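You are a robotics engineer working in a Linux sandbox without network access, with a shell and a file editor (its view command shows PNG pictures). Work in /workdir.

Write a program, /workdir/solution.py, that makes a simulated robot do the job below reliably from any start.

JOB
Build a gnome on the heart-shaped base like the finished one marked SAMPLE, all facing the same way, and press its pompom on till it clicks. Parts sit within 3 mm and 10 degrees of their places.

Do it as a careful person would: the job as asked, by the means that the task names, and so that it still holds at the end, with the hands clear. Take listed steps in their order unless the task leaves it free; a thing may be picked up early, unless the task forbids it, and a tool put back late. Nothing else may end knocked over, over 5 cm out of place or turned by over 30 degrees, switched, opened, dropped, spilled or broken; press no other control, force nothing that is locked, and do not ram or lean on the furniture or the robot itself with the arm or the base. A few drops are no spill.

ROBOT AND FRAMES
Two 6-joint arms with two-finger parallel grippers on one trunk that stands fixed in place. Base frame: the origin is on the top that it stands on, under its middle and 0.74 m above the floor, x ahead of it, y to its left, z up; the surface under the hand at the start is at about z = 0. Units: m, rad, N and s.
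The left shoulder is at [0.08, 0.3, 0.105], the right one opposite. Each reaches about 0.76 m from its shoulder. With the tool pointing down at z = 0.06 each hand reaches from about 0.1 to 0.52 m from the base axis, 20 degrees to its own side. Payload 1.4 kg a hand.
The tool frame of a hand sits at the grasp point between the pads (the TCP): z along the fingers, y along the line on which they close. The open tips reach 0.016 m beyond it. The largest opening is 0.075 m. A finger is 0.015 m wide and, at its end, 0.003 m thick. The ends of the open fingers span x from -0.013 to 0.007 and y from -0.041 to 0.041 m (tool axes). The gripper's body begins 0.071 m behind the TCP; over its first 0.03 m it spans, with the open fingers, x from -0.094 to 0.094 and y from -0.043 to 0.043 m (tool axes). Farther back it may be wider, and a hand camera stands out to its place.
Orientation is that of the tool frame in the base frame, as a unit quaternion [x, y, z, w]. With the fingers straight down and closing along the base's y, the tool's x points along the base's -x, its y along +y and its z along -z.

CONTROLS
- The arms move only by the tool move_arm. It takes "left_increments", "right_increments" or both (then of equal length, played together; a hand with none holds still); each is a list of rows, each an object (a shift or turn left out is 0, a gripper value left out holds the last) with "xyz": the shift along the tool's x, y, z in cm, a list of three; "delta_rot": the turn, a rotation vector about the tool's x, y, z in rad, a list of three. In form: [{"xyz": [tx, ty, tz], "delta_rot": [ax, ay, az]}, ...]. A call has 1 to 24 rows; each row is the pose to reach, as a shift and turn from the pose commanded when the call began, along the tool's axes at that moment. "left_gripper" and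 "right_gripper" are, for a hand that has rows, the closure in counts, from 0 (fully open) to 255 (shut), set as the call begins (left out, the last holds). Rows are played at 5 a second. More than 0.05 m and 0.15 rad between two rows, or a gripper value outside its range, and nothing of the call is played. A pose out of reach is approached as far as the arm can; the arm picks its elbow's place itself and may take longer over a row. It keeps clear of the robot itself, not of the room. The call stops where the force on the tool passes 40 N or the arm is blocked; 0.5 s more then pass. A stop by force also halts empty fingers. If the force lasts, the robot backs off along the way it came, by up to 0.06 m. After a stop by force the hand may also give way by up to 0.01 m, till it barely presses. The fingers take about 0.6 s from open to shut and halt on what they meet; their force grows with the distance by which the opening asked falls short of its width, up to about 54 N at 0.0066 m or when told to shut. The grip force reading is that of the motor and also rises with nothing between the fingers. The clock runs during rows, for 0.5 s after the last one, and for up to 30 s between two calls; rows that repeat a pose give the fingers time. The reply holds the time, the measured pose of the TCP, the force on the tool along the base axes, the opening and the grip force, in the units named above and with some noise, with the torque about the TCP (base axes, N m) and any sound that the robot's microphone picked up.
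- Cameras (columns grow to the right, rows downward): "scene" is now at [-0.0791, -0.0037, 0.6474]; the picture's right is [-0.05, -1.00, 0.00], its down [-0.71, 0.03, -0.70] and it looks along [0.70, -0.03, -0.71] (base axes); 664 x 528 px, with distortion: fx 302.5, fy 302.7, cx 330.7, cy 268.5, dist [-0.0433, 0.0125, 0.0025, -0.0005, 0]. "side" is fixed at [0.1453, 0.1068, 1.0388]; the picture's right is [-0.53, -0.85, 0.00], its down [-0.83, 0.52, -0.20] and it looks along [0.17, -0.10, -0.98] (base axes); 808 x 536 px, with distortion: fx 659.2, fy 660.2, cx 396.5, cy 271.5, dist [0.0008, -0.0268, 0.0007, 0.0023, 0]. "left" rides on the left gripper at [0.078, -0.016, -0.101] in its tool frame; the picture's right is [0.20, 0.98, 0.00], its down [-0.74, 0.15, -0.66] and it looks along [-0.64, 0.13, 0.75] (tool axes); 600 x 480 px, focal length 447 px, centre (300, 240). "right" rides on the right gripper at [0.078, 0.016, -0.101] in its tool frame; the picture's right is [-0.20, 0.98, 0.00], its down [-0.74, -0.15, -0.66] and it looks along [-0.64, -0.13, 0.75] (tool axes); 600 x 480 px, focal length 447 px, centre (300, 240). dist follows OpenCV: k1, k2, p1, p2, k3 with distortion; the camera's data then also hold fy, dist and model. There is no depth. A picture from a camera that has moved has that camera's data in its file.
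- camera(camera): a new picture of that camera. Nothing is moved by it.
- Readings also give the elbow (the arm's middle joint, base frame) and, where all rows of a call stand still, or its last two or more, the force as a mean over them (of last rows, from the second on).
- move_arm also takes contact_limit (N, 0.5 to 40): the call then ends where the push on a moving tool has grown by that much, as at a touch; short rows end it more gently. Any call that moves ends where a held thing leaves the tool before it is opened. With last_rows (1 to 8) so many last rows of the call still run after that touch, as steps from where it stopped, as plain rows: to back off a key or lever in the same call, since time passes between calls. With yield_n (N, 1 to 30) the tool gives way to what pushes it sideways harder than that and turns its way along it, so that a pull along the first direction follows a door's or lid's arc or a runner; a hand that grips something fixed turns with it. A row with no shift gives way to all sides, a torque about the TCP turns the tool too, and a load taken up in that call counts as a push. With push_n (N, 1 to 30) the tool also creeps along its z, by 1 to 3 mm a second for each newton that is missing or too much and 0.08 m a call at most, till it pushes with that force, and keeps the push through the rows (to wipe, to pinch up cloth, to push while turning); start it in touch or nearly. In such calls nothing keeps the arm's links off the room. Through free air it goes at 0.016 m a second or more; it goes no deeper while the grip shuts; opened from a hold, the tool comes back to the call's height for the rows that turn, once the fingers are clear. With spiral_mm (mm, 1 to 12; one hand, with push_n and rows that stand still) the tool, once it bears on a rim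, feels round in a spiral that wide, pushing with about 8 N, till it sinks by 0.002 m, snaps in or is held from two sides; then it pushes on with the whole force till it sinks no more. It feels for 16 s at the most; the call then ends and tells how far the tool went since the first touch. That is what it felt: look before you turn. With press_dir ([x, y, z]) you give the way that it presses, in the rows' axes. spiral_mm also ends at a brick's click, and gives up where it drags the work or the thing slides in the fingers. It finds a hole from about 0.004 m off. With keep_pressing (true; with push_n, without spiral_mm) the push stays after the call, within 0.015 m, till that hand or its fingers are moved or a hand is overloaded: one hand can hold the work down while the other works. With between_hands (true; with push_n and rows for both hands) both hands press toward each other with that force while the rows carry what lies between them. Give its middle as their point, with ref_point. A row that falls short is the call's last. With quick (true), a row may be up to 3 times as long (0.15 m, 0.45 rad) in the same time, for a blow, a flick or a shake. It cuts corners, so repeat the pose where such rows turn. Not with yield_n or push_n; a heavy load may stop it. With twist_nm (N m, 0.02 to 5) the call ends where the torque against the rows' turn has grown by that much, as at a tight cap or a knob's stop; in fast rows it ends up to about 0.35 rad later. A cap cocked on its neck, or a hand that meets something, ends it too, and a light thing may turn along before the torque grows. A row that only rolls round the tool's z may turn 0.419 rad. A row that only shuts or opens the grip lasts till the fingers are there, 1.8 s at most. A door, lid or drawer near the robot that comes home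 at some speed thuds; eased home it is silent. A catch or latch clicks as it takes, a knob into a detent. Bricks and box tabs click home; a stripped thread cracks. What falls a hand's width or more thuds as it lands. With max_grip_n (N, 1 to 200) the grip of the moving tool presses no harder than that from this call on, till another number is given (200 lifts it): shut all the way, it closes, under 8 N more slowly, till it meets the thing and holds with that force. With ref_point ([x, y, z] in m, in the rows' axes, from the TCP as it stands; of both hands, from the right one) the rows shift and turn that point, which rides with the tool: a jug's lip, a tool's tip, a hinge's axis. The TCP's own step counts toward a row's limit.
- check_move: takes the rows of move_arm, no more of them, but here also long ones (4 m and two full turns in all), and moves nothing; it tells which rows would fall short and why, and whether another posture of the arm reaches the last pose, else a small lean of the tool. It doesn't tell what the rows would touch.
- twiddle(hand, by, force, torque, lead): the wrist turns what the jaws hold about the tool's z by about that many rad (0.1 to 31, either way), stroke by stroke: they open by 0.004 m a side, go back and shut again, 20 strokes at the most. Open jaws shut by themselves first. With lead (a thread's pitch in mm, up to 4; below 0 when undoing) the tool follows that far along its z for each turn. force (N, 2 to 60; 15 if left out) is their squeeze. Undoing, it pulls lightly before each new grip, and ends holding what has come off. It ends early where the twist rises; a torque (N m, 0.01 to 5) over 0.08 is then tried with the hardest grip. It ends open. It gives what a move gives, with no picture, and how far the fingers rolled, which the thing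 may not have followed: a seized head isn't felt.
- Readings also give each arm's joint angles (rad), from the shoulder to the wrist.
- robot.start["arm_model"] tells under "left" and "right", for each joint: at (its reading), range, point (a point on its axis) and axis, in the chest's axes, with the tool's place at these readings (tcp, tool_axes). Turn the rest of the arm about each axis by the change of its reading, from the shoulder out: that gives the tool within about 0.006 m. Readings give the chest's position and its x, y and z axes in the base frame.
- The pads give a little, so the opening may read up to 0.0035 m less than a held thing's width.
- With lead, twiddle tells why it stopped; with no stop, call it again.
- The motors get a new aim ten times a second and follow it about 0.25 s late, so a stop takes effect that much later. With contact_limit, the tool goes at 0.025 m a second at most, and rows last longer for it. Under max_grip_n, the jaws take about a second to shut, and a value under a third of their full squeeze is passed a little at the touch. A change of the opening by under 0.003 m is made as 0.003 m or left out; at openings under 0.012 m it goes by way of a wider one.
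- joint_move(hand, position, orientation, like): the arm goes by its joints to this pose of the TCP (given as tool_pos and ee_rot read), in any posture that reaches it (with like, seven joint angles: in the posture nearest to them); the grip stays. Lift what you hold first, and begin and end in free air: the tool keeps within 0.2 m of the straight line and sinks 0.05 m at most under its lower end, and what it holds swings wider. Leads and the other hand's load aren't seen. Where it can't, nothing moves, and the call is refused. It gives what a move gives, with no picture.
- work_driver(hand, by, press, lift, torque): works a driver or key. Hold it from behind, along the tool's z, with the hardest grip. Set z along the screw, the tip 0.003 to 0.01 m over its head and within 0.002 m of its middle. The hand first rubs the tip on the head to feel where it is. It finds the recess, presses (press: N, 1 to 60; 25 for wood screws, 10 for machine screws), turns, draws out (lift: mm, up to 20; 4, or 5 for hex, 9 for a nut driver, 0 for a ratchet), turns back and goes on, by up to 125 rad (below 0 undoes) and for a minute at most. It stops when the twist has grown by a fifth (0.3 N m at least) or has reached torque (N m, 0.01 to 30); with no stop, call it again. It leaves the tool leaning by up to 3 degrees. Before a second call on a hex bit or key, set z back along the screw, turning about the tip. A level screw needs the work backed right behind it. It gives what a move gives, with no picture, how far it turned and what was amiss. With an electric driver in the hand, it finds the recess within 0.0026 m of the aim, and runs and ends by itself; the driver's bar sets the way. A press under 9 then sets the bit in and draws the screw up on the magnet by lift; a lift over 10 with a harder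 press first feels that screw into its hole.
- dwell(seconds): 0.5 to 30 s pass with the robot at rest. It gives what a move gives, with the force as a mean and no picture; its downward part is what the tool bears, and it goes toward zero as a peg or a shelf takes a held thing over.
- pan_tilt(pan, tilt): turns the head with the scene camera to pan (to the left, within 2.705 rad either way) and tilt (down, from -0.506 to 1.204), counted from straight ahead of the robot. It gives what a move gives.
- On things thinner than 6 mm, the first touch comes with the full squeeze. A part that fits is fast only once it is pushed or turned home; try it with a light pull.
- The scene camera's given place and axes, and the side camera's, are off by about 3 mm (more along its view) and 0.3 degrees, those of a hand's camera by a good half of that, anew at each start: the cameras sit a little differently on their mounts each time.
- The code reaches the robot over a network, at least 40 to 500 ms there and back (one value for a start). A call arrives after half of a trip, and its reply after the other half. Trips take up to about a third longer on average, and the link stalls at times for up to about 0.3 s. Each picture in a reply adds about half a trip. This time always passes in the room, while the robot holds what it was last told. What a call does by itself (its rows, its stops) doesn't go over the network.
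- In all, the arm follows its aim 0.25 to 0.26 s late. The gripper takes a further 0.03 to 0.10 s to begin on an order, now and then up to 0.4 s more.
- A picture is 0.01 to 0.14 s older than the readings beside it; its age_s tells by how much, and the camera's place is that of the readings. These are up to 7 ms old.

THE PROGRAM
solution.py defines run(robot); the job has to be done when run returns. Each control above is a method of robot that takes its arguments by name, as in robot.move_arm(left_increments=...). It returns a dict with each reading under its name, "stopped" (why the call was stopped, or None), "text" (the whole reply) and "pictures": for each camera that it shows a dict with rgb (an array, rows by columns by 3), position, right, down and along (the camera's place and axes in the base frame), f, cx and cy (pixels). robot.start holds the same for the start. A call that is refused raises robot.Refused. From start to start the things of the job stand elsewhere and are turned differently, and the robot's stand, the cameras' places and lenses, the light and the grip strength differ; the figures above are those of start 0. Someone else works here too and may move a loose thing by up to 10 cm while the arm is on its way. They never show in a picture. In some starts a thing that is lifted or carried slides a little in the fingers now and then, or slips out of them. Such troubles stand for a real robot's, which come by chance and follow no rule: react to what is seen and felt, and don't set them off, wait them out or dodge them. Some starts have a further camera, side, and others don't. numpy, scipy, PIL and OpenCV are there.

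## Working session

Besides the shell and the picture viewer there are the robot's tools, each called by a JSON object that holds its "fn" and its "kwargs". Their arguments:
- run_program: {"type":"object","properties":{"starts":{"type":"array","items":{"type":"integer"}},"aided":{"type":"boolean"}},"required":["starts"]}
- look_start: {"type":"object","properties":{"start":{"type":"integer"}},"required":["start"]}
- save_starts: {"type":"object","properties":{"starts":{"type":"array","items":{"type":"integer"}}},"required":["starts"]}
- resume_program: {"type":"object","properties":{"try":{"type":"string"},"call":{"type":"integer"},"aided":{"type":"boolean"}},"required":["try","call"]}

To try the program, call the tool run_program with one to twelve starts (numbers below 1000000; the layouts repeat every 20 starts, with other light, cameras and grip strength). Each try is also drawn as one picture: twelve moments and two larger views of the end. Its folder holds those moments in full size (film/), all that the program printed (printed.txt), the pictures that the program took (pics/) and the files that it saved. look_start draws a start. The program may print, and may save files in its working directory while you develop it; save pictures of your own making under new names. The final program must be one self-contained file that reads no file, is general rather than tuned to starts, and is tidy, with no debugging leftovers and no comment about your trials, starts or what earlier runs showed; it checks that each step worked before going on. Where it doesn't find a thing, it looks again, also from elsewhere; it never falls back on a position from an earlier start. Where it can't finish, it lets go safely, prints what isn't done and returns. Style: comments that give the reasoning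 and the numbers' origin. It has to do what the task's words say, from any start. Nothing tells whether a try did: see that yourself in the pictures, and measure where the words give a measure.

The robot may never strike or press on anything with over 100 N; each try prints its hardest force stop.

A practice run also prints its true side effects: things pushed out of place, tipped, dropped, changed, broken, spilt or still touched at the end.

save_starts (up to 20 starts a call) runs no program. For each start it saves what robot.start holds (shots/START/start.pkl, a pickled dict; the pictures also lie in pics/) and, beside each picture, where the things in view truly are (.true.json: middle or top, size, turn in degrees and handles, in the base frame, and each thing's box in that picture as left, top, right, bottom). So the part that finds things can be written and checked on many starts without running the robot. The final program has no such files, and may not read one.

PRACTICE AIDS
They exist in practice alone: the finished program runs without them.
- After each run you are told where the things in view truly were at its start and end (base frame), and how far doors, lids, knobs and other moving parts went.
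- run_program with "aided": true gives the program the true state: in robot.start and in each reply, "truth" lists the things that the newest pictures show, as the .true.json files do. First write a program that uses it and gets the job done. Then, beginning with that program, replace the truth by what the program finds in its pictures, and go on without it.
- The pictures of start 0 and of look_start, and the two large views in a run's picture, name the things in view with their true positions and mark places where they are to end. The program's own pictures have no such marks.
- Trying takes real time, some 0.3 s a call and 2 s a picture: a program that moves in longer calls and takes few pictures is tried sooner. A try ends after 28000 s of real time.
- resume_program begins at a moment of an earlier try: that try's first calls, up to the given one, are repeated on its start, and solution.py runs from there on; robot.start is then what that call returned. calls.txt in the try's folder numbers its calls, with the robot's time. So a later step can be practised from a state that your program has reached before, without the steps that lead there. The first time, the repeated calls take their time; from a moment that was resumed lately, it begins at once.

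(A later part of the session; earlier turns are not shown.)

```bash
cd /workdir; cat src/50_edges.py src/55_belief.py
```

```text
# ---------------------------------------------------------------- edges in pictures

class Picture:
    """A camera's picture without distortion, with its colour gradients."""

    def __init__(self, data):
        self.f = data["f"]
        self.centre = np.array([data["cx"], data["cy"]]) - 0.5
        self.rgb = np.ascontiguousarray(data["rgb"])
        if data.get("dist") is not None:
            lens, square = (np.array([[self.f, 0, self.centre[0]], [0, fy, self.centre[1]], [0, 0, 1]])
                            for fy in (data["fy"], self.f))
            self.rgb = cv2.undistort(self.rgb, lens, np.array(data["dist"]), None, square)
        self.size = np.array(self.rgb.shape[1::-1])
        u, _, v = np.linalg.svd(np.c_[data["right"], data["down"], data["along"]])
        self.told = pose(u @ v, data["position"])
        # The root brings out edges between dark things, such as shoes and fingers.
        smooth = cv2.GaussianBlur(np.sqrt(self.rgb.astype(np.float32) / 255 + 0.01), (0, 0), 0.7)
        self.gx = cv2.Sobel(smooth, -1, 1, 0, scale=1 / 8)
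        self.gy = cv2.Sobel(smooth, -1, 0, 1, scale=1 / 8)
        self._nearness = None

    def project(self, eye, points):
        local = (points - eye[:3, 3]) @ eye[:3, :3]
        return local[..., :2] / np.maximum(local[..., 2:], MM) * self.f + self.centre

    def inside(self, pixels, border=4):
        return np.all((pixels > border) & (pixels < self.size - 1 - border), -1)

    def slope(self, eye, points, normals):
        """Pixels that each point's image moves along its normal, per metre of each axis."""
        local = (points - eye[:3, 3]) @ eye[:3, :3]
        along = -(normals * local[:, :2]).sum(1) / local[:, 2]
        return np.c_[normals, along] * (self.f / local[:, 2:]) @ eye[:3, :3].T

    def nearness(self):
        """For 12 directions, a map that falls from 1 with the distance to an edge facing that way."""
        if self._nearness is None:
            xx, yy, xy = ((a * b).sum(2) for a, b in ((self.gx, self.gx), (self.gy, self.gy), (self.gx, self.gy)))
            angle, strength = 0.5 * np.arctan2(2 * xy, xx - yy), np.sqrt(np.hypot(xx - yy, 2 * xy))
            y, x = np.indices(angle.shape, np.float32)
            ridge = strength > 0.012
            for sign in (1, -1):
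                ridge &= strength >= cv2.remap(strength, x + sign * np.cos(angle), y + sign * np.sin(angle),
                                               cv2.INTER_LINEAR)
            self._nearness = np.array([
                np.exp(-cv2.distanceTransform(np.uint8(~ridge | (abs(np.cos(angle - k * np.pi / 12)) < 0.955)),
                                              cv2.DIST_L2, 3).clip(0, 60) / 2.5) for k in range(12)])
        return self._nearness

    def slide(self, pixels, normals, reach):
        """Mean nearness of an outline to edges, for every shift up to `reach` pixels."""
        facing = np.round(np.arctan2(normals[:, 1], normals[:, 0]) * 12 / np.pi).astype(int) % 12
        # Beyond the border the outline gets what it would get by chance.
        padded = {k: np.pad(self.nearness()[k], reach, constant_values=0.2) for k in set(facing)}
        width = 2 * reach + 1
        total = np.zeros((width, width), np.float32)
        for (u, v), k in zip(np.round(pixels).astype(int), facing):
            total += padded[k][v:v + width, u:u + width]
        return total / len(pixels)

    def probe(self, pixels, normals, spread):
        """Offset along each normal to the likeliest edge within `spread` pixels, and trust in it (0 to 1)."""
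        reach = np.ceil(2.5 * spread + 1)
        steps = np.arange(-reach, reach + 0.1, 0.5)
        tangents = normals @ [[0, -1], [1, 0]]
        gx = gy = 0
        for aside in (-1.5, 0, 1.5):
            grid = np.float32((pixels + aside * tangents)[:, None] + steps[:, None] * normals[:, None])
            gx = gx + cv2.remap(self.gx, grid, None, cv2.INTER_LINEAR) / 3
            gy = gy + cv2.remap(self.gy, grid, None, cv2.INTER_LINEAR) / 3
        across, along = (norm(gx * d[:, 0, None, None] + gy * d[:, 1, None, None], 2) for d in (normals, tangents))
        before, peak, after = across[:, :-2], across[:, 1:-1], across[:, 2:]
        is_edge = (peak > before) & (peak >= after) & (along[:, 1:-1] < 0.5 * peak)
        offset = is_edge * (steps[1:-1] + 0.25 * (after - before) / np.maximum(2 * peak - before - after, 1e-9))
        # 0.015 a pixel is some three times the gradient of the cameras' grain.
        trust = (is_edge * peak ** 2 / (peak ** 2 + 0.015 ** 2) * np.sqrt(peak / (across.max(1)[:, None] + 1e-9))
                 * np.exp(-0.5 * (offset / spread) ** 2))
        best = np.arange(len(pixels)), trust.argmax(1)
        return offset[best], trust[best]


def hidden(points, eye, screens):
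    """Which points the screens, each (model, pose, margin), hide from the eye."""
    covered = np.zeros(len(points), bool)
    for model, T, margin in screens:
        back = inv(T)
        local, local_eye = put(back, points), put(back, eye[:3, 3])
        for piece in model:
            covered |= piece.hides(local, local_eye, margin)
    return covered


def outline(picture, eye, model, T, screens=(), spacing=3.0):
    """Points on the visible edges of a model: in the room, in the picture, and their outward normals there."""
    local_eye = put(inv(T), eye[:3, 3])
    found = [np.zeros((0, 10))]
    for index, piece in enumerate(model):
        a, b = piece.edges(local_eye) if piece.drawn else ((), ())
        if len(a):
            lengths = norm(picture.project(eye, put(T, a)) - picture.project(eye, put(T, b)), 1).clip(0, 1500)
            ends = np.cumsum(lengths)
            marks = np.arange(spacing / 2, ends[-1], spacing)
            k = np.searchsorted(ends, marks)
            way = (b - a)[k]
            found.append(np.c_[a[k] + way * ((ends[k] - marks) / lengths[k])[:, None], way / norm(way, 1)[:, None],
                               np.tile(piece.middle, (len(k), 1)), np.full(len(k), index)])
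    found = np.vstack(found)
    points = put(T, found[:, :3])
    found = found[picture.inside(picture.project(eye, points)) & ((points - eye[:3, 3]) @ eye[:3, 2] > 0.02)]
    covered = hidden(put(T, found[:, :3]), eye, screens)
    # Seams between solids are no edges; marks lie on a solid and are lifted clear of it for this test.
    is_mark = np.array([isinstance(piece, Mark) for piece in model])[found[:, 9].astype(int)]
    lifted = found[:, :3] + np.outer(is_mark, 0.3 * MM * UP)
    for index, piece in enumerate(model):
        covered |= piece.hides(lifted, local_eye, 0.1 * MM) & (found[:, 9] != index)
    found = found[~covered]
    pixels, ahead, middles = (picture.project(eye, put(T, p))
                              for p in (found[:, :3], found[:, :3] + 0.1 * MM * found[:, 3:6], found[:, 6:9]))
    normals = (ahead - pixels) @ [[0, 1], [-1, 0]]
    normals /= norm(normals, 1)[:, None] + 1e-12
    normals[(normals * (pixels - middles)).sum(1) < 0] *= -1
    return put(T, found[:, :3]), pixels, normals, found[:, 9].astype(int)


class Match:
    """Fit of a model's outline to a picture, given the covariance `doubt` of its twist from T.

    It yields the twist, its quality (mean trust in the outline's points: about 0.8 where
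    the thing is, 0.3 anywhere else) and what the picture alone tells, as normal equations.
    """

    def __init__(self, picture, eye, model, T, doubt, screens=()):
        self.picture, self.eye, self.model, self.T, self.doubt, self.screens = picture, eye, model, T, doubt, screens
        self.twist, self.quality, self.count, self.surprise = np.zeros(6), 0.0, 0, 0.0
        points, pixels, normals, rates = self.trace(self.twist)
        self.in_view = len(points) >= 12
        if self.in_view:
            spread = np.sqrt((rates @ doubt * rates).sum(1).max())
            guesses = [np.zeros(6)] + (self.guesses(points, normals, rates) if spread > 1.5 else [])
            self.twist = max((self.refine(guess, (2.5, 1.7)) for guess in guesses), key=lambda fit: fit[0])[1]
            self.twist = self.refine(self.twist, (1.4, 1.1, 1.0))[1]

    def trace(self, twist):
        T = nudged(self.T, twist)
        size = max(norm(piece.points - piece.middle, 1).max() for piece in self.model)
        spacing = np.clip(size * self.picture.f / norm(T[:3, 3] - self.eye[:3, 3]) / 20, 1.5, 5)
        points, pixels, normals, _ = outline(self.picture, self.eye, self.model, T, self.screens, spacing)
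        slope = self.picture.slope(self.eye, points, normals)
        return points, pixels, normals, np.c_[slope, np.cross(points - T[:3, 3], slope)]

    def guesses(self, points, normals, rates):
        """The few best twists of a coarse search: slides across the picture, at several turns and distances."""
        picture, eye, middle = self.picture, self.eye, points.mean(0)
        slope = picture.slope(eye, np.array([middle, middle]), np.eye(2))
        drift = np.c_[slope, np.cross(middle - self.T[:3, 3], slope)]
        scatter = drift @ self.doubt @ drift.T + 0.5 * np.eye(2)
        weight = np.linalg.inv(scatter)
        follow = self.doubt @ drift.T @ weight
        variances, ways = np.linalg.eigh(self.doubt - follow @ drift @ self.doubt)
        root = ways * np.sqrt(variances.clip(0))
        _, sizes, modes = np.linalg.svd(rates @ root / np.sqrt(len(rates)), full_matrices=False)
        # Steps of 2.5 pixels along the two modes that deform the outline most, out to 2.5 sigma.
        steps = [np.arange(-n, n + 1) * 2.5 / max(n, 1) for n in np.minimum(sizes[:2], (7, 2)).astype(int)]
        reach = int(min(3 * np.sqrt(scatter.diagonal().max()) + 2, 110))
        shifts = np.indices((2 * reach + 1,) * 2)[::-1].reshape(2, -1).T - reach
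        penalty = (shifts @ weight * shifts).sum(1)
        found = []
        for amounts in product(*steps):
            twist = root @ modes[:2].T @ amounts
            pixels = picture.project(eye, put(nudged(self.T, twist) @ inv(self.T), points))
            inside = picture.inside(pixels)
            if inside.sum() >= 8:
                score = picture.slide(pixels[inside], normals[inside], reach).ravel()
                score = score - 0.008 * (penalty + np.dot(amounts, amounts))
                found.append((score.max(), twist + follow @ shifts[score.argmax()]))
        return [twist for _, twist in sorted(found, key=lambda guess: -guess[0])[:3]]

    def refine(self, twist, spreads):
        for spread in spreads:
            points, pixels, normals, rates = self.trace(twist)
            self.count = len(points)
            if self.count < 12:
                self.quality = 0.0
                return -np.inf, twist
            offsets, trust = self.picture.probe(pixels, normals, spread)
            self.quality = trust.mean()
            weights = trust / max(1, 0.7 * spread) ** 2
            offsets = offsets + rates @ twist
            # Blur and shading move all edges outward or inward alike, by some 0.3 pixels: that is left free.
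            common, total = weights @ rates, weights.sum() + 1 / 0.3 ** 2
            self.information = rates.T @ (rates * weights[:, None]) - np.outer(common, common) / total
            self.evidence = rates.T @ (weights * offsets) - common * (weights @ offsets) / total
            pull = np.linalg.solve(np.eye(6) + self.information @ self.doubt, self.evidence)
            twist = self.doubt @ pull
            self.surprise = pull @ twist
        return self.quality - 0.004 * self.surprise, twist


# ---------------------------------------------------------------- belief

def sigmas(shift, turn):
    """Six standard deviations of a twist from millimetres and degrees, one or three of each."""
    return np.r_[np.broadcast_to(shift, 3) * MM, np.broadcast_to(turn, 3) * DEG]


def read_pose(reply, hand):
    return pose(Rotation.from_quat(reply[hand + "_ee_rot"]).as_matrix(), reply[hand + "_tool_pos"])


class Belief:
    """One Kalman filter over the errors of both arms, the cameras' mounts and the poses of all things.

    The readings are millimetres and degrees off, while the fits have play of under a millimetre.
    Every picture ties its camera to what it shows, so that the filter learns the arms as they work.
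    Cameras and things are frames that hang on a parent: the room (None), a hand or another thing.
    """

    # What the model of an arm leaves unexplained; it changes gradually with the posture.
    WOBBLE = sigmas((0.35, 0.35, 0.5), 0.09)

    def __init__(self, start):
        self.P, self.slot, self.terms, self.parent, self.local = np.zeros((0, 0)), {}, {}, {}, {}
        self.q, self.opening, self.slack, self.mount = {}, {}, {}, {}
        for hand in SIDE:
            # Six offsets of the joints, the sag of the four loaded ones, and the backlash of the first.
            self.add_terms(hand, np.r_[np.array([1.5, 1.5, 1.5, 2, 2, 4]) * DEG, [0.07] * 4, 0.07 * DEG])
            self.terms[hand][10] = 0.14 * DEG
            self.add_terms(hand + " foot", sigmas((4, 4, 1.5), (0.6, 0.7, 0.01)))
            self.add_terms(hand + " wobble", self.WOBBLE)
            self.q[hand], self.slack[hand] = inverse(hand, read_pose(start, hand)), 0.0
            self.opening[hand] = start[hand + "_gripper_width"]
            self.mount[hand] = inv(read_pose(start, hand)) @ Picture(start["pictures"][hand]).told
            self.place(hand + " camera", hand, self.mount[hand], sigmas(2, 0.2))
            self.place(hand + " fingers", hand, pose(), sigmas(0.05, 0.02))

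    def reserve(self, name, sigma):
        if name not in self.slot:
            self.slot[name] = slice(len(self.P), len(self.P) + len(sigma))
            self.P = np.pad(self.P, (0, len(sigma)))
        own = self.slot[name]
        self.P[own, :] = self.P[:, own] = 0
        self.P[own, own] = np.diag(sigma ** 2)

    def add_terms(self, name, sigma):
        self.reserve(name, sigma)
        self.terms[name] = np.zeros(len(sigma))

    def place(self, name, parent, local, sigma):
        self.reserve(name, sigma)
        self.parent[name], self.local[name] = parent, local

    def loosen(self, name, sigma):
        """Allow that a frame has moved by this much, along its parent's axes."""
        self.P[self.slot[name], self.slot[name]] += np.diag(sigma ** 2)

    def family(self, name):
        """A frame and all things that hang on it."""
        return [name] + [kin for child in self.things() if self.parent[child] == name for kin in self.family(child)]

    def things(self):
        return [name for name in MODELS if name in self.local]

    def root(self, name):
        """The hand that carries a frame, or None."""
        return name if name is None or name in SIDE else self.root(self.parent[name])

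    def moved(self, hand, q):
        """Take a new reading of an arm that has moved."""
        own = self.slot[hand + " wobble"]
        kept = 0.85 * np.exp(-norm(q - self.q[hand]) / 0.8)
        self.P[own, :] *= kept
        self.P[:, own] *= kept
        self.terms[hand + " wobble"] *= kept
        self.loosen(hand + " wobble", self.WOBBLE * np.sqrt(1 - kept ** 2))
        self.q[hand] = q

    def joint_rates(self, hand, q):
        return np.c_[np.eye(6), np.diag(weight_levers(hand, q))[:, 1:5], self.slack[hand] * np.eye(6)[0]]

    def foot_rates(self, hand, q):
        return carry(forward(hand, q)[:3, 3] - arm_foot(hand))

    def stray(self, hand, q):
        return self.foot_rates(hand, q) @ self.terms[hand + " foot"] + self.terms[hand + " wobble"]

    def tool_at(self, hand, q):
        """Where the tool truly is when the joints read q."""
        return nudged(forward(hand, q + self.joint_rates(hand, q) @ self.terms[hand]), self.stray(hand, q))

    def joints_for(self, hand, T, margin=None):
        """What the joints read when the tool truly is at T."""
        q = inverse(hand, T)
        for _ in range(2):
            true = inverse(hand, nudged(T, -self.stray(hand, q)), margin)
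            if true is None:
                return None
            q = true - self.joint_rates(hand, q) @ self.terms[hand]
        within = margin is None or (np.all(q > JOINT_MIN + margin) and np.all(q < JOINT_MAX - margin))
        return q if within else None

    def pose(self, name):
        if name is None:
            return pose()
        if name in SIDE:
            return self.tool_at(name, self.q[name])
        return self.pose(self.parent[name]) @ self.local[name]

    def rates(self, name):
        """How a frame's twist in the room depends on the errors."""
        J = np.zeros((6, len(self.P)))
        if name in SIDE:
            J[:, self.slot[name]] = jacobian(name, self.q[name]) @ self.joint_rates(name, self.q[name])
            J[:, self.slot[name + " foot"]] = self.foot_rates(name, self.q[name])
            J[:, self.slot[name + " wobble"]] = np.eye(6)
        elif name is not None:
            R = self.pose(self.parent[name])[:3, :3]
            J = carry(R @ self.local[name][:3, 3]) @ self.rates(self.parent[name])
            J[:, self.slot[name]] += both(R)
        return J

    def rates_from(self, name, other):
        """The same for a frame's twist as another frame sees it, still along the room's axes."""
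        return self.rates(name) - carry(self.pose(name)[:3, 3] - self.pose(other)[:3, 3]) @ self.rates(other)

    def doubt(self, name, other):
        H = self.rates_from(name, other)
        return H @ self.P @ H.T

    def sight(self, name, camera, T, sigma):
        """Put a thing where a camera shows it: it shares that camera's errors, besides its own `sigma`."""
        self.place(name, camera, inv(self.pose(camera)) @ T, np.zeros(6))
        self.hang(name, None)
        # It stands on something level, so an error of the camera moves it along the line of sight instead.
        ray = T[:3, 3] - self.pose(camera)[:3, 3]
        change = np.eye(len(self.P))
        change[self.slot[name], self.slot[name]] = np.diag([1, 1, 1, 0, 0, 1.0])
        change[self.slot[name], self.slot[name].start + 2] -= np.r_[ray / ray[2], 0, 0, 0]
        self.P = change @ self.P @ change.T
        self.loosen(name, sigma)

    def hang(self, name, parent):
        """Give a frame another parent without moving it."""
        change = np.eye(len(self.P))
        change[self.slot[name]] = both(self.pose(parent)[:3, :3].T) @ self.rates_from(name, parent)
        self.P = change @ self.P @ change.T
        self.parent[name], self.local[name] = parent, inv(self.pose(parent)) @ self.pose(name)

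    def absorb(self, name, camera, match):
        # However many points a fit has, models and lens leave it some 0.2 pixels and 0.15 degrees off.
        distance = norm(self.pose(name)[:3, 3] - self.pose(camera)[:3, 3])
        floor = np.diag(sigmas(0.2 * distance / match.picture.f / MM, 0.15) ** 2)
        H = self.rates_from(name, camera)
        PH = self.P @ H.T
        gain = PH @ np.linalg.inv(np.eye(6) + match.information @ (H @ PH + floor))
        step = gain @ match.evidence
        self.P -= gain @ match.information @ PH.T
        self.P = (self.P + self.P.T) / 2
        for key in self.terms:
            self.terms[key] += step[self.slot[key]]
        for key in self.local:
            self.local[key] = nudged(self.local[key], step[self.slot[key]])

    def model(self, name):
        return MODELS[name] if name in MODELS else hand_model(round(self.opening[name.split()[0]], 4))

    def screens(self, but=None):
        """All that may hide something. An edge close beside a finger is left out too, lest it be mistaken."""
        return ([(MODELS[name], self.pose(name), 0.2 * MM) for name in self.things() if name != but]
                + [(self.model(name), self.pose(name), 1.2 * MM)
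                   for name in ("left fingers", "right fingers") if name != but])

    def see(self, picture, camera, name, moved_by=None):
        """Fit a frame's model to a picture and learn from it: True, False, or None where it is out of view.

        If it does not fit where it should be, it may have moved by the standard deviations `moved_by`.
        """
        given = picture, self.pose(camera), self.model(name), self.pose(name)
        doubt, screens = self.doubt(name, camera), self.screens(name)
        match = Match(*given, doubt, screens)
        if not match.in_view:
            return None
        if moved_by is not None and (match.quality < 0.62 or match.surprise > 14):
            axes = both(self.pose(self.parent[name])[:3, :3])
            wider = Match(*given, doubt + axes @ np.diag(moved_by ** 2) @ axes.T, screens)
            if wider.quality > max(0.5, match.quality + (0.1 if match.surprise < 14 else -0.01)):
                self.loosen(name, moved_by)
                match = wider
        if match.quality < 0.45 or match.surprise > 30:
            return False
        self.absorb(name, camera, match)
        return True
```

```bash
cd /workdir; cat src/60_search.py src/70_room.py src/75_arms.py
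```

```text
# ---------------------------------------------------------------- search
# Colours are log(red / green), log(green / blue) and log brightness, each less that of the
# grey table, which takes out the light and the camera's cast. Given are mean and deviation.

COLOURS = {"base": ((0.11, 0.24, 0.18), (0.05, 0.06, 0.28)), "board": ((0.20, 0.335, -0.1), (0.05, 0.06, 0.25)),
           "shoes": ((0.03, 0, -1.1), (0.12, 0.12, 0.35)), "body": ((0.05, -0.08, 0), (0.06, 0.04, 0.25)),
           "beard": ((0, 0, 0.33), (0.06, 0.06, 0.18)), "nose": ((0.17, 0.16, 0.19), (0.06, 0.06, 0.25)),
           "stake": ((0.54, -0.17, -0.07), (0.15, 0.08, 0.3)), "hat": ((0.75, -0.05, -0.44), (0.25, 0.12, 0.35)),
           "pompom": ((0.24, -0.12, 0.25), (0.1, 0.06, 0.3)), "plinth": ((-0.045, -0.085, -0.23), (0.04, 0.04, 0.25))}


def heart_paint(height):
    edge = mirrored(HEART)[::2] - [0, 10]
    return [("base", 1, level(np.vstack([0.85 * edge, 0.4 * edge]) + [0, 10], height)),
            ("base", -1, level(1.2 * edge + [0, 10], height))]


def board_paint(height):
    edge = np.vstack([rectangle(190, 200), rectangle(190, 70), rectangle(70, 200)])
    return [("board", 1, level(0.87 * edge, height)), ("board", -1, level(1.2 * edge, height))]


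def part_paint(name, inner, radius, height):
    return [(name, 1, np.array(inner, float)), (name, -1, level(circle(radius, corners=8), height))]


# Points of each thing that have its colour (weight 1), and points round it that do not (-1).
PAINT = {
    "base": heart_paint(20),
    "sample": heart_paint(50) + [("hat", 1, np.array([(*POST, z) for z in (150, 165, 180, 195)])),
                                 ("plinth", 1, level(mirrored([[40, -75], [80, -75], [80, -45]]), 30))],
    "beard board": board_paint(15),
    "hat board": board_paint(28),
    "shoes": part_paint("shoes", np.vstack([level(circle(13, corners=4), 14), level(rectangle(32, 16, (0, -30)), 9)]),
                        60, 8),
    "body": part_paint("body", level(circle(14, corners=6), 28), 50, 28),
    "beard": part_paint("beard", np.vstack([level(circle(14, corners=6), 10), [(0, -25, 8), (0, -35, 0)]]), 60, 6),
    "nose": part_paint("nose", level(circle(3, corners=4), 16), 18, 16),
    "stake": part_paint("stake", [(x, 0, z) for x in (-16, 16) for z in (84, 93)], 45, 85),
    "hat": part_paint("hat", [(0, 0, 40), (0, 0, 55), *level(circle(10, corners=4), 18)], 50, 25),
    "pompom": part_paint("pompom", level(circle(5, corners=4), 12), 24, 12),
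}
ROUND = ("body", "nose", "hat", "pompom")
TABLE_TOP = np.mgrid[0.06:0.68:0.004, -0.58:0.58:0.004]


def ground(belief, spots):
    """Height of what a part would stand on at each spot: a board or the table."""
    height = np.zeros(len(spots))
    for board in set(BOARD_HEIGHT) & set(belief.things()):
        local = put(inv(belief.pose(board)), level(spots, 0))
        height[np.all(abs(local[:, :2]) < (0.095, 0.1), 1)] = BOARD_HEIGHT[board]
    return height


class Search:
    """Looks for one thing by its colours, in those parts of a picture that no other thing explains."""

    def __init__(self, belief, picture, camera, name):
        self.belief, self.picture, self.camera, self.name = belief, picture, camera, name
        self.eye = belief.pose(camera)
        # A board is nearly square: the parts on it tell its front.
        self.paint = PAINT[name] + [(part, 0.3, PAINT[part][0][2] + spot) for part, (board, spot) in STOCK.items()
                                    if board == name and belief.parent.get(part, name) == name]
        logs = np.log(cv2.GaussianBlur(picture.rgb.astype(np.float32), (0, 0), 1) + 4)
        colours = np.dstack([logs[..., 0] - logs[..., 1], logs[..., 1] - logs[..., 2], logs.mean(2)])
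        # Most of the table is bare, so the median is its own colour.
        pixels = picture.project(self.eye, level(TABLE_TOP[:, 10::5, 30:-30:5].reshape(2, -1).T, 0))
        u, v = pixels[picture.inside(pixels)].astype(int).T
        colours -= np.median(colours[v, u], 0)
        free = self.unexplained()
        self.likeness = {key: free * np.exp(-0.5 * (((colours - COLOURS[key][0]) / COLOURS[key][1]) ** 2).sum(2))
                         for key, _, _ in self.paint}

    def unexplained(self):
        belief, free = self.belief, np.ones(self.picture.rgb.shape[:2], np.float32)
        skipped = belief.family(self.name) + list(BOARD_HEIGHT) * (self.name in SEAT)
        for other in set(belief.things() + ["left fingers", "right fingers"]) - set(skipped):
            for piece in belief.model(other):
                points = put(belief.pose(other), piece.points)
                if ((points - self.eye[:3, 3]) @ self.eye[:3, 2]).min() > 0.01:
                    cv2.fillConvexPoly(free, cv2.convexHull(np.int32(self.picture.project(self.eye, points))), 0)
        return free

    def share(self, paint, spots, R):
        """How much of the paint is seen if the thing stands at each of the spots, turned by R."""
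        total = 0
        for colour, weight, points in paint:
            pixels = self.picture.project(self.eye, spots[:, None] + points @ R.T * MM)
            u, v = np.round(pixels).astype(int).clip(0, self.picture.size - 1).T
            total = total + weight * (self.likeness[colour][v, u].T * self.picture.inside(pixels, 0)).mean(1)
        return total / sum(weight for _, weight, _ in paint if weight > 0)

    def share_where_believed(self):
        T = self.belief.pose(self.name)
        return self.share(self.paint, T[:3, 3] + level(circle(3 * MM, corners=6), 0), T[:3, :3]).max()

    def places(self):
        step = 1 if self.name in SEAT else 2
        spots = TABLE_TOP[:, ::step, ::step].reshape(2, -1).T
        spots = np.c_[spots, ground(self.belief, spots) * (self.name in SEAT)]
        yaws = np.zeros(1) if self.name in ROUND else np.arange(36) * 10 * DEG
        rough = np.max([self.share(self.paint, spots, rot_z(yaw)) for yaw in yaws[::6]], 0)
        spots = spots[np.argsort(-rough)[:800]]
        scores = np.array([self.share(self.paint, spots, rot_z(yaw)) for yaw in yaws])
        found = []
        while len(found) < 5 and scores.max() > 0.2:
            k, i = np.unravel_index(scores.argmax(), scores.shape)
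            found.append((scores[k, i], standing(*spots[i], yaws[k])))
            scores[np.ix_(abs(wrap(yaws - yaws[k])) < 25 * DEG, norm(spots - spots[i], 1) < 0.02)] = 0
        return found

    def best(self):
        """The likeliest pose anywhere on the table and the boards, or None. The edges decide among the few best."""
        doubt = np.diag(sigmas((5, 5, 0.5), (0.2, 0.2, 0.1 if self.name in ROUND else 7)) ** 2)
        screens, rated = self.belief.screens(self.name), []
        for share, T in self.places():
            match = Match(self.picture, self.eye, MODELS[self.name], T, doubt, screens)
            if match.quality > 0.45 or self.name in SEAT:
                rated.append((share + match.quality * (0.4 if self.name in SEAT else 1),
                              nudged(T, match.twist) if match.quality > 0.45 else T))
        return max(rated, key=lambda entry: entry[0])[1] if rated else None


# ---------------------------------------------------------------- free room
# An arm is a cloud of spheres (x, y, z, radius). The fingers are exact; the rest is padded,
# the more the farther it is from them, so that one least clearance serves for all of it.

@lru_cache(32)
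def hand_spheres(hand, opening):
    spheres = []
    for z in (15.6, 12, 8, 4, 0, -5, -11, -18, -26, -36, -48):
        low, high, inner, outer = (np.interp(-z, -FINGER[:, 0], FINGER[:, k]) for k in range(1, 5))
        spheres += [(x, side * (opening / MM / 2 + y), z, 0.4 + max(0, -z) / 25) for side in (1, -1)
                    for y in (inner, outer) for x in np.linspace(low, high, 3 + int(max(0, -z) / 15))]
    spheres += [(x, y, -73, 16) for x in np.linspace(-85, 10, 8) for y in np.linspace(-54, 54, 9)]
    spheres += [(-44, 0, z, 40) for z in (-105, -135, -166)]
    # The camera, a cube of 26 mm, and its stalk.
    spheres += [(80, -16 * SIDE[hand], -106, 23)] + [(x, -16 * SIDE[hand], -108, 13) for x in (5, 25, 45)]
    return np.array(spheres) * MM


def link_spheres(hand, q):
    _, (foot, shoulder, elbow, wrist, centre, _), _ = linkage(hand, q)
    points = np.vstack([np.linspace(centre, wrist, 2), np.linspace(wrist, elbow, 6)[1:],
                        np.linspace(elbow, shoulder, 5)[1:], foot + 0.05 * UP])
    return np.c_[points, np.full(len(points), 0.047)]


def spheres_at(T, spheres):
    return np.c_[put(T, spheres[:, :3]), spheres[:, 3]]


def gap(spheres, others):
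    apart = cdist(spheres[:, :3], others[:, :3]) - others[:, 3]
    return apart.min(1) - spheres[:, 3]


def surface(name):
    """Some points on a thing, as spheres."""
    points = np.vstack([piece.points[::len(piece.points) // 40 + 1] for piece in MODELS[name]
                        if isinstance(piece, Solid)])
    return np.c_[points, np.zeros(len(points))]


# The head's mast; and the table's top, whose walls stand behind and to the left.
MAST = np.array([[-0.05, 0, z, 0.05] for z in np.arange(0, 0.7, 0.06)])
FARTHEST, WIDEST = 0.68, 0.60


class Room:
    """What one arm must keep clear of, as now believed. `touching` are things that it is meant to touch."""

    def __init__(self, belief, hand, opening=None, touching=(), loaded=True, other_q=None):
        self.belief, self.hand, other = belief, hand, OTHER[hand]
        self.own = self.cloud(hand, belief.opening[hand] if opening is None else opening, loaded)
        other_q = belief.q[other] if other_q is None else other_q
        self.other = np.vstack([spheres_at(belief.tool_at(other, other_q), self.cloud(other, belief.opening[other])),
                                link_spheres(other, other_q)])
        # The robot stops its arms short of each other by itself, so these keep 15 mm more.
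        self.other = np.vstack([self.other[::-2] + [0, 0, 0, 0.015], MAST])
        self.things = [(MODELS[name], inv(belief.pose(name))) for name in belief.things()
                       if belief.root(name) is None and name not in touching]

    def cloud(self, hand, opening, loaded=True):
        back = inv(self.belief.pose(hand))
        return np.vstack([hand_spheres(hand, round(opening, 3))]
                         + [spheres_at(back @ self.belief.pose(name), surface(name))
                            for name in self.belief.family(hand)[1:] if loaded])

    def clearance(self, postures):
        """The least distance to anything, for each posture."""
        hands = np.array([spheres_at(self.belief.tool_at(self.hand, q), self.own) for q in postures])
        links = np.array([link_spheres(self.hand, q) for q in postures])
        own_arm = [gap(hand[::3], link[-4:]).min() for hand, link in zip(hands, links)]
        spheres = np.concatenate([hands, links[:, :7]], 1).reshape(-1, 4)
        points = spheres[:, :3]
        free = np.min([points[:, 2], FARTHEST - points[:, 0], WIDEST - points[:, 1]], 0)
        for model, back in self.things:
            local = put(back, points)
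            near = np.flatnonzero(norm(local[:, :2], 1) < 0.2)
            for piece in model:
                if isinstance(piece, Solid):
                    free[near] = np.minimum(free[near], piece.distance(local[near]))
        free -= spheres[:, 3]
        free[::3] = np.minimum(free[::3], gap(spheres[::3], self.other))
        return np.minimum(free.reshape(len(postures), -1).min(1), own_arm)

    def sweep(self, start, end):
        """How far the hand goes between two postures, counting its turn at a lever of 10 cm."""
        twist = twist_to(forward(self.hand, end), forward(self.hand, start))
        return norm(twist[:3]) + 0.1 * norm(twist[3:])

    def detours(self, q):
        """Postures above a given one and drawn back from it, leaning out as far as the wrist then has to."""
        T = forward(self.hand, q)
        back = unit((arm_foot(self.hand) - T[:3, 3]) * [1, 1, 0])
        for up, away in ((0.03, 0), (0.07, 0), (0.12, 0), (0.18, 0.02), (0.02, 0.07), (0.08, 0.08), (0.15, 0.12)):
            q = inverse(self.hand, shifted(T, up * UP + away * back))
            yield q.clip(JOINT_MIN + 0.1, JOINT_MAX - 0.1)

    def route(self, goal, wanted=0.012):
        """The shortest of some ways by straight lines in joint space that keeps clear, or None."""
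        ends = [self.belief.q[self.hand], goal]
        at_ends = np.minimum(self.clearance(ends) - 1.5 * MM, wanted)
        postures = [ends[0], *self.detours(ends[0]), *self.detours(goal), parked(self.hand), goal]
        last = len(postures) - 1

        @lru_cache(None)
        def is_free(i, j):
            line = np.linspace(postures[i], postures[j], 3 + int(self.sweep(postures[i], postures[j]) / 0.012))
            # Close to its ends a way need be only about as clear as they are.
            needed = [min(wanted, *(room + 0.15 * self.sweep(q, end) for room, end in zip(at_ends, ends)))
                      for q in line]
            return np.all(self.clearance(line) > needed)

        lengths = np.array([[self.sweep(a, b) + 0.03 for b in postures] for a in postures])
        while True:
            total, before = dijkstra(lengths, indices=0, return_predecessors=True)
            if np.isinf(total[last]):
                return None
            way = [last]
            while way[0]:
                way.insert(0, before[way[0]])
            blocked = next(((i, j) for i, j in zip(way, way[1:]) if not is_free(i, j)), None)
            if blocked is None:
                return [postures[i] for i in way[1:]]
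            lengths[blocked] = lengths[blocked[::-1]] = np.inf


def parked(hand):
    """High and out to the side, where the arm hides nothing from the head."""
    return inverse(hand, pose(attitude(0.65 * SIDE[hand], 0.45), (0.24, 0.44 * SIDE[hand], 0.21)))


# ---------------------------------------------------------------- moving

class Trouble(Exception):
    """A step did not work. The things are looked over again before the next try."""


# How far each joint stays behind its command through friction, in radians.
FRICTION = np.array([6, 13, 12, 9, 8, 7]) * 1e-3


class Arms:
    """Moves the arms through joint postures, and tells the belief what they read.

    Rows count from the pose last commanded, which is not told; it is kept here as `goal`, the
    posture meant, plus `lead`, by which the command runs ahead of it to overcome the friction.
    """

    def __init__(self, robot, belief):
        self.robot, self.belief, self.reply = robot, belief, robot.start
        self.goal = dict(belief.q)
        self.lead = {hand: np.zeros(6) for hand in SIDE}

    def send(self, hand, postures, push=0, **options):
        """Play one call of rows; `push` is a further lead for each, to press with."""
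        belief = self.belief
        base = forward(hand, self.goal[hand] + self.lead[hand])
        rows = []
        for q in postures:
            step = q - self.goal[hand]
            self.lead[hand] = (self.lead[hand] + 3 * step).clip(-FRICTION, FRICTION)
            # The first link trails its motor by the gear's backlash, which some 4 mrad take up.
            belief.slack[hand] = np.clip(belief.slack[hand] - step[0] / 0.002, -1, 1)
            self.goal[hand] = q
            row = inv(base) @ forward(hand, q + self.lead[hand])
            rows.append({"xyz": (100 * row[:3, 3]).tolist(), "delta_rot": turn_of(row[:3, :3]).tolist()})
        self.reply = self.robot.move_arm(**{hand + "_increments": rows}, **options)
        belief.opening[hand] = self.reply[hand + "_gripper_width"]
        q = inverse(hand, read_pose(self.reply, hand))
        if norm(q - belief.q[hand]) > 0.004 or len(postures) > 2:
            belief.moved(hand, q)
        if self.reply["stopped"]:
            self.goal[hand], self.lead[hand] = q, np.zeros(6)
            raise Trouble(f"the {hand} arm was stopped: {self.reply['stopped']}")

    def play(self, hand, postures, **options):
        """Play rows, and one more for the arm to come to rest."""
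        postures = [*postures, postures[-1]]
        for first in range(0, len(postures), 24):
            self.send(hand, postures[first:first + 24], **options)

    def trim(self, hand, share=1.0):
        """Take what the arm missed its goal by as an error of the command, which the next move makes good."""
        self.goal[hand] = self.goal[hand] + share * (self.belief.q[hand] - self.goal[hand])

    def eased(self, hand, start, end, pace=0.04):
        """Rows along a straight line in joint space, starting and ending slowly."""
        poses = [forward(hand, q) for q in np.linspace(start, end, 9)]
        steps = 8 * np.array([twist_to(b, a) for a, b in zip(poses, poses[1:])])
        count = 1 + int(np.pi / 2 * max(norm(steps[:, :3], 1).max() / pace, norm(steps[:, 3:], 1).max() / (2.6 * pace)))
        return [start + (end - start) * (1 - np.cos(np.pi * (k + 1) / count)) / 2 for k in range(count)]

    def travel(self, hand, goal, opening=None):
        """Go to a posture by a way that is clear of everything."""
        way = Room(self.belief, hand, opening).route(goal)
        if way is None:
            raise Trouble(f"the {hand} arm has no clear way")
        self.trim(hand)
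        rows = []
        for q in way:
            rows += self.eased(hand, rows[-1] if rows else self.goal[hand], q)
        self.play(hand, rows, **({} if opening is None else {hand + "_gripper": self.counts(opening)}))

    def vertical(self, hand, q, rise, pace):
        """Rows from a posture straight up (or down) by `rise`, `pace` a row."""
        T = self.belief.tool_at(hand, q)
        count = max(1, int(np.ceil(abs(rise) / pace)))
        return [self.belief.joints_for(hand, shifted(T, UP * rise * (k + 1) / count)) for k in range(count)]

    def run_up(self, hand, q):
        """Rows that come down onto a posture from 2 cm above it.

        A joint that is asked for a small step sticks or jumps. So every joint gets a run of some
        20 mrad in a fixed direction first; the arm then lands within half a millimetre each time.
        """
        near, top = self.vertical(hand, q, 0.02, 0.01)
        way = np.where(abs(q - top) > 0.01, np.sign(q - top), [1, 1, 1, 1, -1, 1])
        start = top - way * (np.array([0.014, 0.035, 0.035, 0.035, 0.02, 0.02]) - abs(q - top)).clip(0)
        return (self.eased(hand, self.goal[hand], start, 0.025) + [start]
                + list(np.linspace(start, near, 3)[1:]) + list(np.linspace(near, q, 3)[1:]))

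    @staticmethod
    def counts(opening):
        return int(np.clip(round(255 * (1 - opening / FULL_OPENING)), 0, 255))

    def open(self, hand, opening):
        self.send(hand, [self.goal[hand]], **{hand + "_gripper": self.counts(opening)})

    def shut(self, hand, force):
        self.send(hand, [self.goal[hand]] * 2, max_grip_n=force, **{hand + "_gripper": 255})
        return self.belief.opening[hand]
```

```bash
cd /workdir; cat dev/shape2.py dev/t15.py dev/t18.py dev/t19.py dev/e7.py; ls runs; ls runs/008*/ ; cat runs/008*/calls.txt | head -20
```

```text
import glob,pickle,json,time
for f in sorted(glob.glob('src/[1-8]*.py')): exec(open(f).read())
np.set_printoptions(precision=3,suppress=True,linewidth=170)
A=np.array
def load(run): return pickle.load(open(glob.glob(f'runs/{run}*/log.pkl')[0],'rb'))
def truth(r):
    t=r['truth']; t=t['things'] if isinstance(t,dict) else t
    return {o['name']:o for o in t}
def true_pose(o): return standing(o['centre'][0],o['centre'][1],o['foot_top_z'][0],o['yaw']*DEG)
def tooltf(read,h): return pose(Rotation.from_quat(read[h+'_ee_rot']).as_matrix(),read[h+'_tool_pos'])
def tile(ims,cols,out='a',sc=1):
    ims=list(ims)
    while len(ims)%cols: ims.append(ims[0]*0)
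    im=np.vstack([np.hstack(ims[i:i+cols]) for i in range(0,len(ims),cols)])
    cv2.imwrite(f'v/{out}.png',cv2.resize(im,None,fx=sc,fy=sc,interpolation=cv2.INTER_AREA))
def draw(v,C,items,others=(),z=2,flip=True):
    im=cv2.resize(v.rgb[...,::-1],None,fx=z,fy=z,interpolation=cv2.INTER_CUBIC)
    for i,(m,T) in enumerate(items):
        W,uv,n,I=outline(v,C,m,T,list(others)+[(a,b,1e-4) for j,(a,b) in enumerate(items) if j!=i])
        if not len(W): continue
        d,w=v.probe(uv,n,1.2)
        for p,ww in zip((uv+.5)*z-.5,w): cv2.circle(im,tuple(np.round(p*8).astype(int)),8,(0,200,0) if ww>.3 else (255,0,255),-1,cv2.LINE_AA,3)
    return im[::-1,::-1].copy() if flip else im
def snap_cam(D,its,reach):
    v,C=D['v'],D['C']; o=[outline(v,C,m,T,D.get('occ',lambda C:[])(C)) for m,T in its]; uv=np.vstack([a[1] for a in o]); n=np.vstack([a[2] for a in o])
    S=v.slide(uv,n,reach); y,x=np.unravel_index(S.argmax(),S.shape); v._nearness=None
    a,b=[C[:3,:3]@unit(np.r_[(uv.mean(0)+s-v.centre)/v.f,1]) for s in (0,A([x,y])-reach)]
    D['C']=nudged(C,np.r_[0,0,0,np.cross(b,a)]); return A([x,y])-reach,S.max()
def fit_shape(build,par,free,data,sigs=(3,2,1.5,1,1,1),pw=.3):
    p0=dict(par)
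    for sg in sigs:
        n=len(free); H=np.eye(n)*pw; g=pw*A([p0[k]-par[k] for k in free],float); back=[]; tot=[]
        I0=build(par); Ip=[build({**par,k:par[k]+.02}) for k in free]
        for D in data:
            v,C=D['v'],D['C']; Js=[];ds=[];ws=[]
            its=D['pick'](I0); itp=[D['pick'](P) for P in Ip]
            for i,(m,T) in enumerate(its):
                ot=D.get('occ',lambda C:[])(C)+[(a,b,1e-4) for j,(a,b) in enumerate(its) if j!=i]
                W,uv,nn,I=outline(v,C,m,T,ot)
                if not len(W): continue
                d,w=v.probe(uv,nn,sg); G=v.slope(C,W,nn); Jc=-np.c_[G,np.cross(W-C[:3,3],G)]
                def dist(m2,T2):
                    out=np.zeros(len(W)); eye=put(inv(T2),C[:3,3])
                    for k in set(I):
                        if m2[k].points.shape==m[k].points.shape and np.array_equal(m2[k].points,m[k].points) and np.array_equal(T,T2): continue
                        a,b=m2[k].edges(eye); sel=I==k
                        if not len(a): continue
                        a=v.project(C,put(T2,a)); b=v.project(C,put(T2,b)); ab=b-a; p=uv[sel][:,None]
                        t=np.clip(((p-a)*ab).sum(2)/((ab*ab).sum(1)+1e-12),0,1); q=a+t[...,None]*ab-p
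                        j=(q*q).sum(2).argmin(1); out[sel]=(q[np.arange(len(j)),j]*nn[sel]).sum(1)
                    return out
                Jp=np.stack([np.clip(dist(*P[i])/.02,-12,12) for P in itp],1) if n else np.zeros((len(W),0))
                Js.append(np.c_[Jp,Jc]); ds.append(d); ws.append(w)
            J=np.vstack(Js);d=np.concatenate(ds);w=np.concatenate(ws); tot.append((w.mean(),np.sqrt((w*d*d).sum()/w.sum()))); D['q']=w.mean()
            w=w/max(1,sg*.7)**2; prior=D['prior']
            M=J.T@(J*w[:,None]); r=J.T@(w*d); P=np.diag([1/prior[0]**2]*3+[1/prior[1]**2]*3)
            Ci=np.linalg.inv(M[n:,n:]+P); rc=r[n:]-P@twist_to(C,D['C0'])
            H+=M[:n,:n]-M[:n,n:]@Ci@M[n:,:n]; g+=r[:n]-M[:n,n:]@Ci@rc; back.append((Ci,rc,M[n:,:n]))
        dp=np.linalg.solve(H,g) if n else np.zeros(0)
        for k,x in zip(free,dp): par[k]+=x
        for D,(Ci,rc,B) in zip(data,back): D['C']=nudged(D['C'],Ci@(rc-B@dp))
    print(np.mean(tot,0),{k:round(float(par[k]),2) for k in free})
    if n: print('weak',{k:s for k,s in zip(free,np.round(np.sqrt(np.diag(np.linalg.inv(H))),2).tolist()) if s>.25})
    return par
exec(open('dev/shape2.py').read())
import sys
NAMES={'base':'gnome base','shoes':'gnome shoe block','body':'gnome body','beard':'gnome beard','nose':'gnome nose','hat':'gnome hat','stake':'heart stake','pompom':'pink pompom','sample':'sample gnome','beard board':'beard board','hat board':'hat board'}
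BOX={n:(lambda p:(p.min(0)+p.max(0))/2)(np.vstack([x.points for x in m])) for n,m in MODELS.items()}
def tpose(n,o):
    T=standing(*o['centre'],o['yaw']*DEG); return T@pose(p=-BOX[n])
_ab=Belief.absorb
def absorb(s,name,cam,m):
    LOG.append(f'{name}:{m.quality:.2f}/{m.count}/{m.surprise:.0f}'); _ab(s,name,cam,m)
Belief.absorb=absorb
if __name__=='__main__' and 'NOMAIN' not in globals():
  for run,s in (('003_start3',3),('003_start8',8)):
    st=pickle.load(open(f'shots/{s}/start.pkl','rb')); B=Belief(st); L=load(run); tr={}
    for e in L: tr.update(truth(e))
    for n in ('base','beard board','hat board','sample'): B.place(n,None,nudged(tpose(n,tr[NAMES[n]]),[.003,-.002,0,0,0,.02]),sigmas((4,4,.2),(.05,.05,2)))
    for n,(b,p) in STOCK.items():
        if n!='nose': B.place(n,b,offset(p),sigmas((1.5,1.5,.3),(.2,.2,1)))
    for i,e in enumerate(L[:70]):
        if e['cam']=='scene': continue
        for h in SIDE:
            q=inverse(h,tooltf(e['read'],h)); B.opening[h]=e['read'][h+'_gripper_width']
            if norm(q-B.q[h])>.012: B.slack[h]=-np.sign(q[0]-B.q[h][0]); B.moved(h,q)
        t=time.time(); v=Picture(e['pic']); h=e['cam']; LOG=[]
        for n in [h+' fingers']+B.things()+[OTHER[h]+' fingers']:
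            if B.see(v,h+' camera',n)==False: LOG.append(n+':X')
        if i%4==0 or i<3: print(i,h,'%.1fs'%(time.time()-t),*LOG)
    for n in ('base','hat','shoes'): print(n,twist_to(B.pose(n),tpose(n,tr[NAMES[n]]))*1000)
    for h in SIDE: print(B.terms[h][:6]/DEG,B.terms[h][6:],twist_to(B.local[h+' camera'],B.mount[h])*1000)
    print('sig',np.sqrt(np.diag(B.doubt('base',None)))*1000, tr['gnome base'],truth(L[0])['gnome base'])
    cal=pickle.load(open('dev/cal.pkl','rb'))
    for h in SIDE: print('cal',cal[str(s),h][:6]/DEG,cal[str(s),h][6:12])
    for n in ('beard board','hat board'): print(n,twist_to(B.pose(n),tpose(n,tr[NAMES[n]]))*1000)
    print(twist_to(B.local['shoes'],offset(STOCK['shoes'][1]))*1000)
NOMAIN=1
exec(open('dev/t15.py').read())
def scenes():
    for s in range(20):
        st=pickle.load(open(f'shots/{s}/start.pkl','rb')); t=json.load(open(f'shots/{s}/pics/000_scene.true.json'))
        yield f'shot{s}',st,st['pictures']['scene'],{o['name']:o for o in t['things']}
    for s in range(20,30):
        e=load(f'007_start{s}')[0]; st=dict(pickle.load(open(f'shots/{s-20}/start.pkl','rb'))); st.update(e['read'])
        yield f'park{s}',st,e['pic'],truth(e)
PTS={'base':level((mirrored(HEART)[::3]-[0,10])*.7+[0,10],20),'beard board':level([[0,-80],[80,-80],[80,0],[0,0],[-80,10],[0,-40]],15),'hat board':level([[0,-80],[-80,-80],[-80,0],[0,0],[60,-10],[-60,-40]],28),
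'shoes':[[15,-27,10],[-15,-27,10],[12,0,14],[-12,0,14]],'body':[[0,0,30],[10,0,25],[-10,0,25],[0,-10,25]],'beard':[[12,0,12],[-12,0,12],[0,-20,8],[0,-35,-10]],'nose':[[0,0,16],[2,0,16],[-2,0,16],[0,2,18]],'pompom':[[0,0,11],[3,0,11],[-3,0,11],[0,3,14]],'hat':[[0,0,20],[0,0,40],[0,0,55],[8,0,20],[-8,0,20]],'stake':[[15,0,88],[-15,0,88],[18,0,92],[-18,0,92]]}
if 'NOMAIN2' not in globals():
  out={n:[] for n in PTS}
  for tag,st,pic,tr in scenes():
    v=Picture(pic); im=cv2.GaussianBlur(v.rgb.astype(np.float32),(0,0),1.)+4; lg=np.log(im); F=np.stack([lg[...,0]-lg[...,1],lg[...,1]-lg[...,2],lg.mean(2)],-1)
    g=np.mgrid[.1:.65:.02,-.45:.45:.02].reshape(2,-1).T; uv=v.project(v.told,level(g,0)); uv=uv[v.inside(uv)].round().astype(int); F=F-np.median(F[uv[:,1],uv[:,0]],0)
    for n in PTS:
        if NAMES[n] not in tr: continue
        uv=v.project(v.told,put(tpose(n,tr[NAMES[n]]),A(PTS[n])*MM)); uv=uv[v.inside(uv)].round().astype(int)
        if len(uv): out[n].append(np.median(F[uv[:,1],uv[:,0]],0))
  for n in out: X=A(out[n]); print(n,len(X),np.median(X,0).round(2),np.percentile(X,8,0).round(2),np.percentile(X,92,0).round(2))
NOMAIN2=1
exec(open('dev/t18.py').read())
for tag,st,pic,tr in scenes():
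    B=Belief(st); v=Picture(pic); B.place('scene camera',None,v.told,sigmas(4,.35)); LOG=[]; t=time.time(); out=[]
    def chk(n,T):
        if NAMES[n] not in tr: return
        e=twist_to(T,tpose(n,tr[NAMES[n]])); bad=norm(e[:3])>.022 or (n not in ROUND and abs(e[5])>.1)
        if bad: out.append(f'{n} BAD {norm(e[:3])*1000:.0f}mm {e[5]/DEG:.0f}deg')
    for n in ('beard board','hat board','base','sample'):
        T=Search(B,v,'scene camera',n).best()
        if T is None: out.append(n+':--'); continue
        B.sight(n,'scene camera',T,sigmas((3,3,.2),(.05,.05,2))); chk(n,T)
        if not B.see(v,'scene camera',n): out.append(n+':X')
    for n,(b,p) in STOCK.items():
        if b in B.local: B.place(n,b,offset(p),sigmas((1,1,.3),(.2,.2,1)))
    for n in STOCK:
        if n not in B.local: continue
        S=Search(B,v,'scene camera',n); sh=S.share_where_believed(); out.append('%.1f'%sh)
        if sh<.25 or tag[0]=='p':
            T=S.best()
            if T is None: out.append(n+':--')
            elif sh<.25 or n not in('beard','stake'): chk(n,T); out.append('(%.1f)'%S.places()[0][0])
    print(tag,'%.1fs'%(time.time()-t),*out)
import pickle
np.set_printoptions(precision=1,suppress=True,linewidth=170)
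def run(robot):
    B=Belief(robot.start); A=Arms(robot,B); rng=np.random.default_rng(0); out=[]
    def rec(tag,h,q):
        out.append(dict(tag=tag,h=h,q=q,got=B.q[h],lead=A.lead[h].copy(),goal=A.goal[h].copy(),F=A.reply[h+'_wrist_force'],M=A.reply[h+'_ft_torque']))
    for h in SIDE:
        A.play(h,[q.clip(JOINT_MIN+.05,JOINT_MAX-.05) for q in A.vertical(h,B.q[h],.06,.02)]); A.travel(h,parked(h))
    for h in SIDE:
        s=SIDE[h]
        for p,az,pitch in (((.31,0,.19),-s*.55,.72),((.34,s*.28,.19),0.1,.5)):
            T0=pose(attitude(az,pitch),p); A.travel(h,B.joints_for(h,shifted(T0,.03*UP))); rec('travel',h,A.goal[h]); A.trim(h)
            for k in range(9):
                T=shifted(T0,np.r_[rng.normal(0,.0007,2),0]); q=B.joints_for(h,T); rows=A.run_up(h,q)
                if k in (4,6,8): rows+=A.vertical(h,q,-.008,.004); A.play(h,rows); rec('fly',h,rows[-1]); continue
                A.play(h,rows); rec('hover%d'%k,h,q); A.trim(h,1 if k==0 else .5)
                if k in (3,5,7):
                    d={3:.003,5:.005,7:.008}[k]; rows=A.vertical(h,A.goal[h],-d,.004); A.play(h,rows); rec('rest%d'%(d*1000),h,rows[-1])
            q=A.goal[h]; rows=A.vertical(h,q,-.04,.008); A.play(h,rows); rec('down40',h,rows[-1])
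            rows=A.vertical(h,A.goal[h],.01,.005); A.play(h,rows); rec('up10',h,rows[-1])
            rows=A.vertical(h,A.goal[h],.04,.01); A.play(h,rows); rec('up40',h,rows[-1])
        A.travel(h,parked(h))
    pickle.dump(out,open('out.pkl','wb'))
002_start3
003_start3
003_start8
004_start3
004_start8
005_start3
005_start8
006_start0
007_start20
007_start21
007_start22
007_start23
007_start24
007_start25
007_start26
007_start27
007_start28
007_start29
008_start23
calls.txt
film
film.png
out.pkl
pics
printed.txt
solution.py
1 1.5 s move_arm
2 4.8 s move_arm
3 6.3 s move_arm
4 9.9 s move_arm
5 15.4 s move_arm
6 16.6 s move_arm
7 18.9 s move_arm
8 21.0 s move_arm
9 23.2 s move_arm
10 25.6 s move_arm
11 26.7 s move_arm
12 29.4 s move_arm
13 31.7 s move_arm
14 33.0 s move_arm
15 35.7 s move_arm
16 38.0 s move_arm
17 39.3 s move_arm
18 42.0 s move_arm
19 43.9 s move_arm
20 45.2 s move_arm
```

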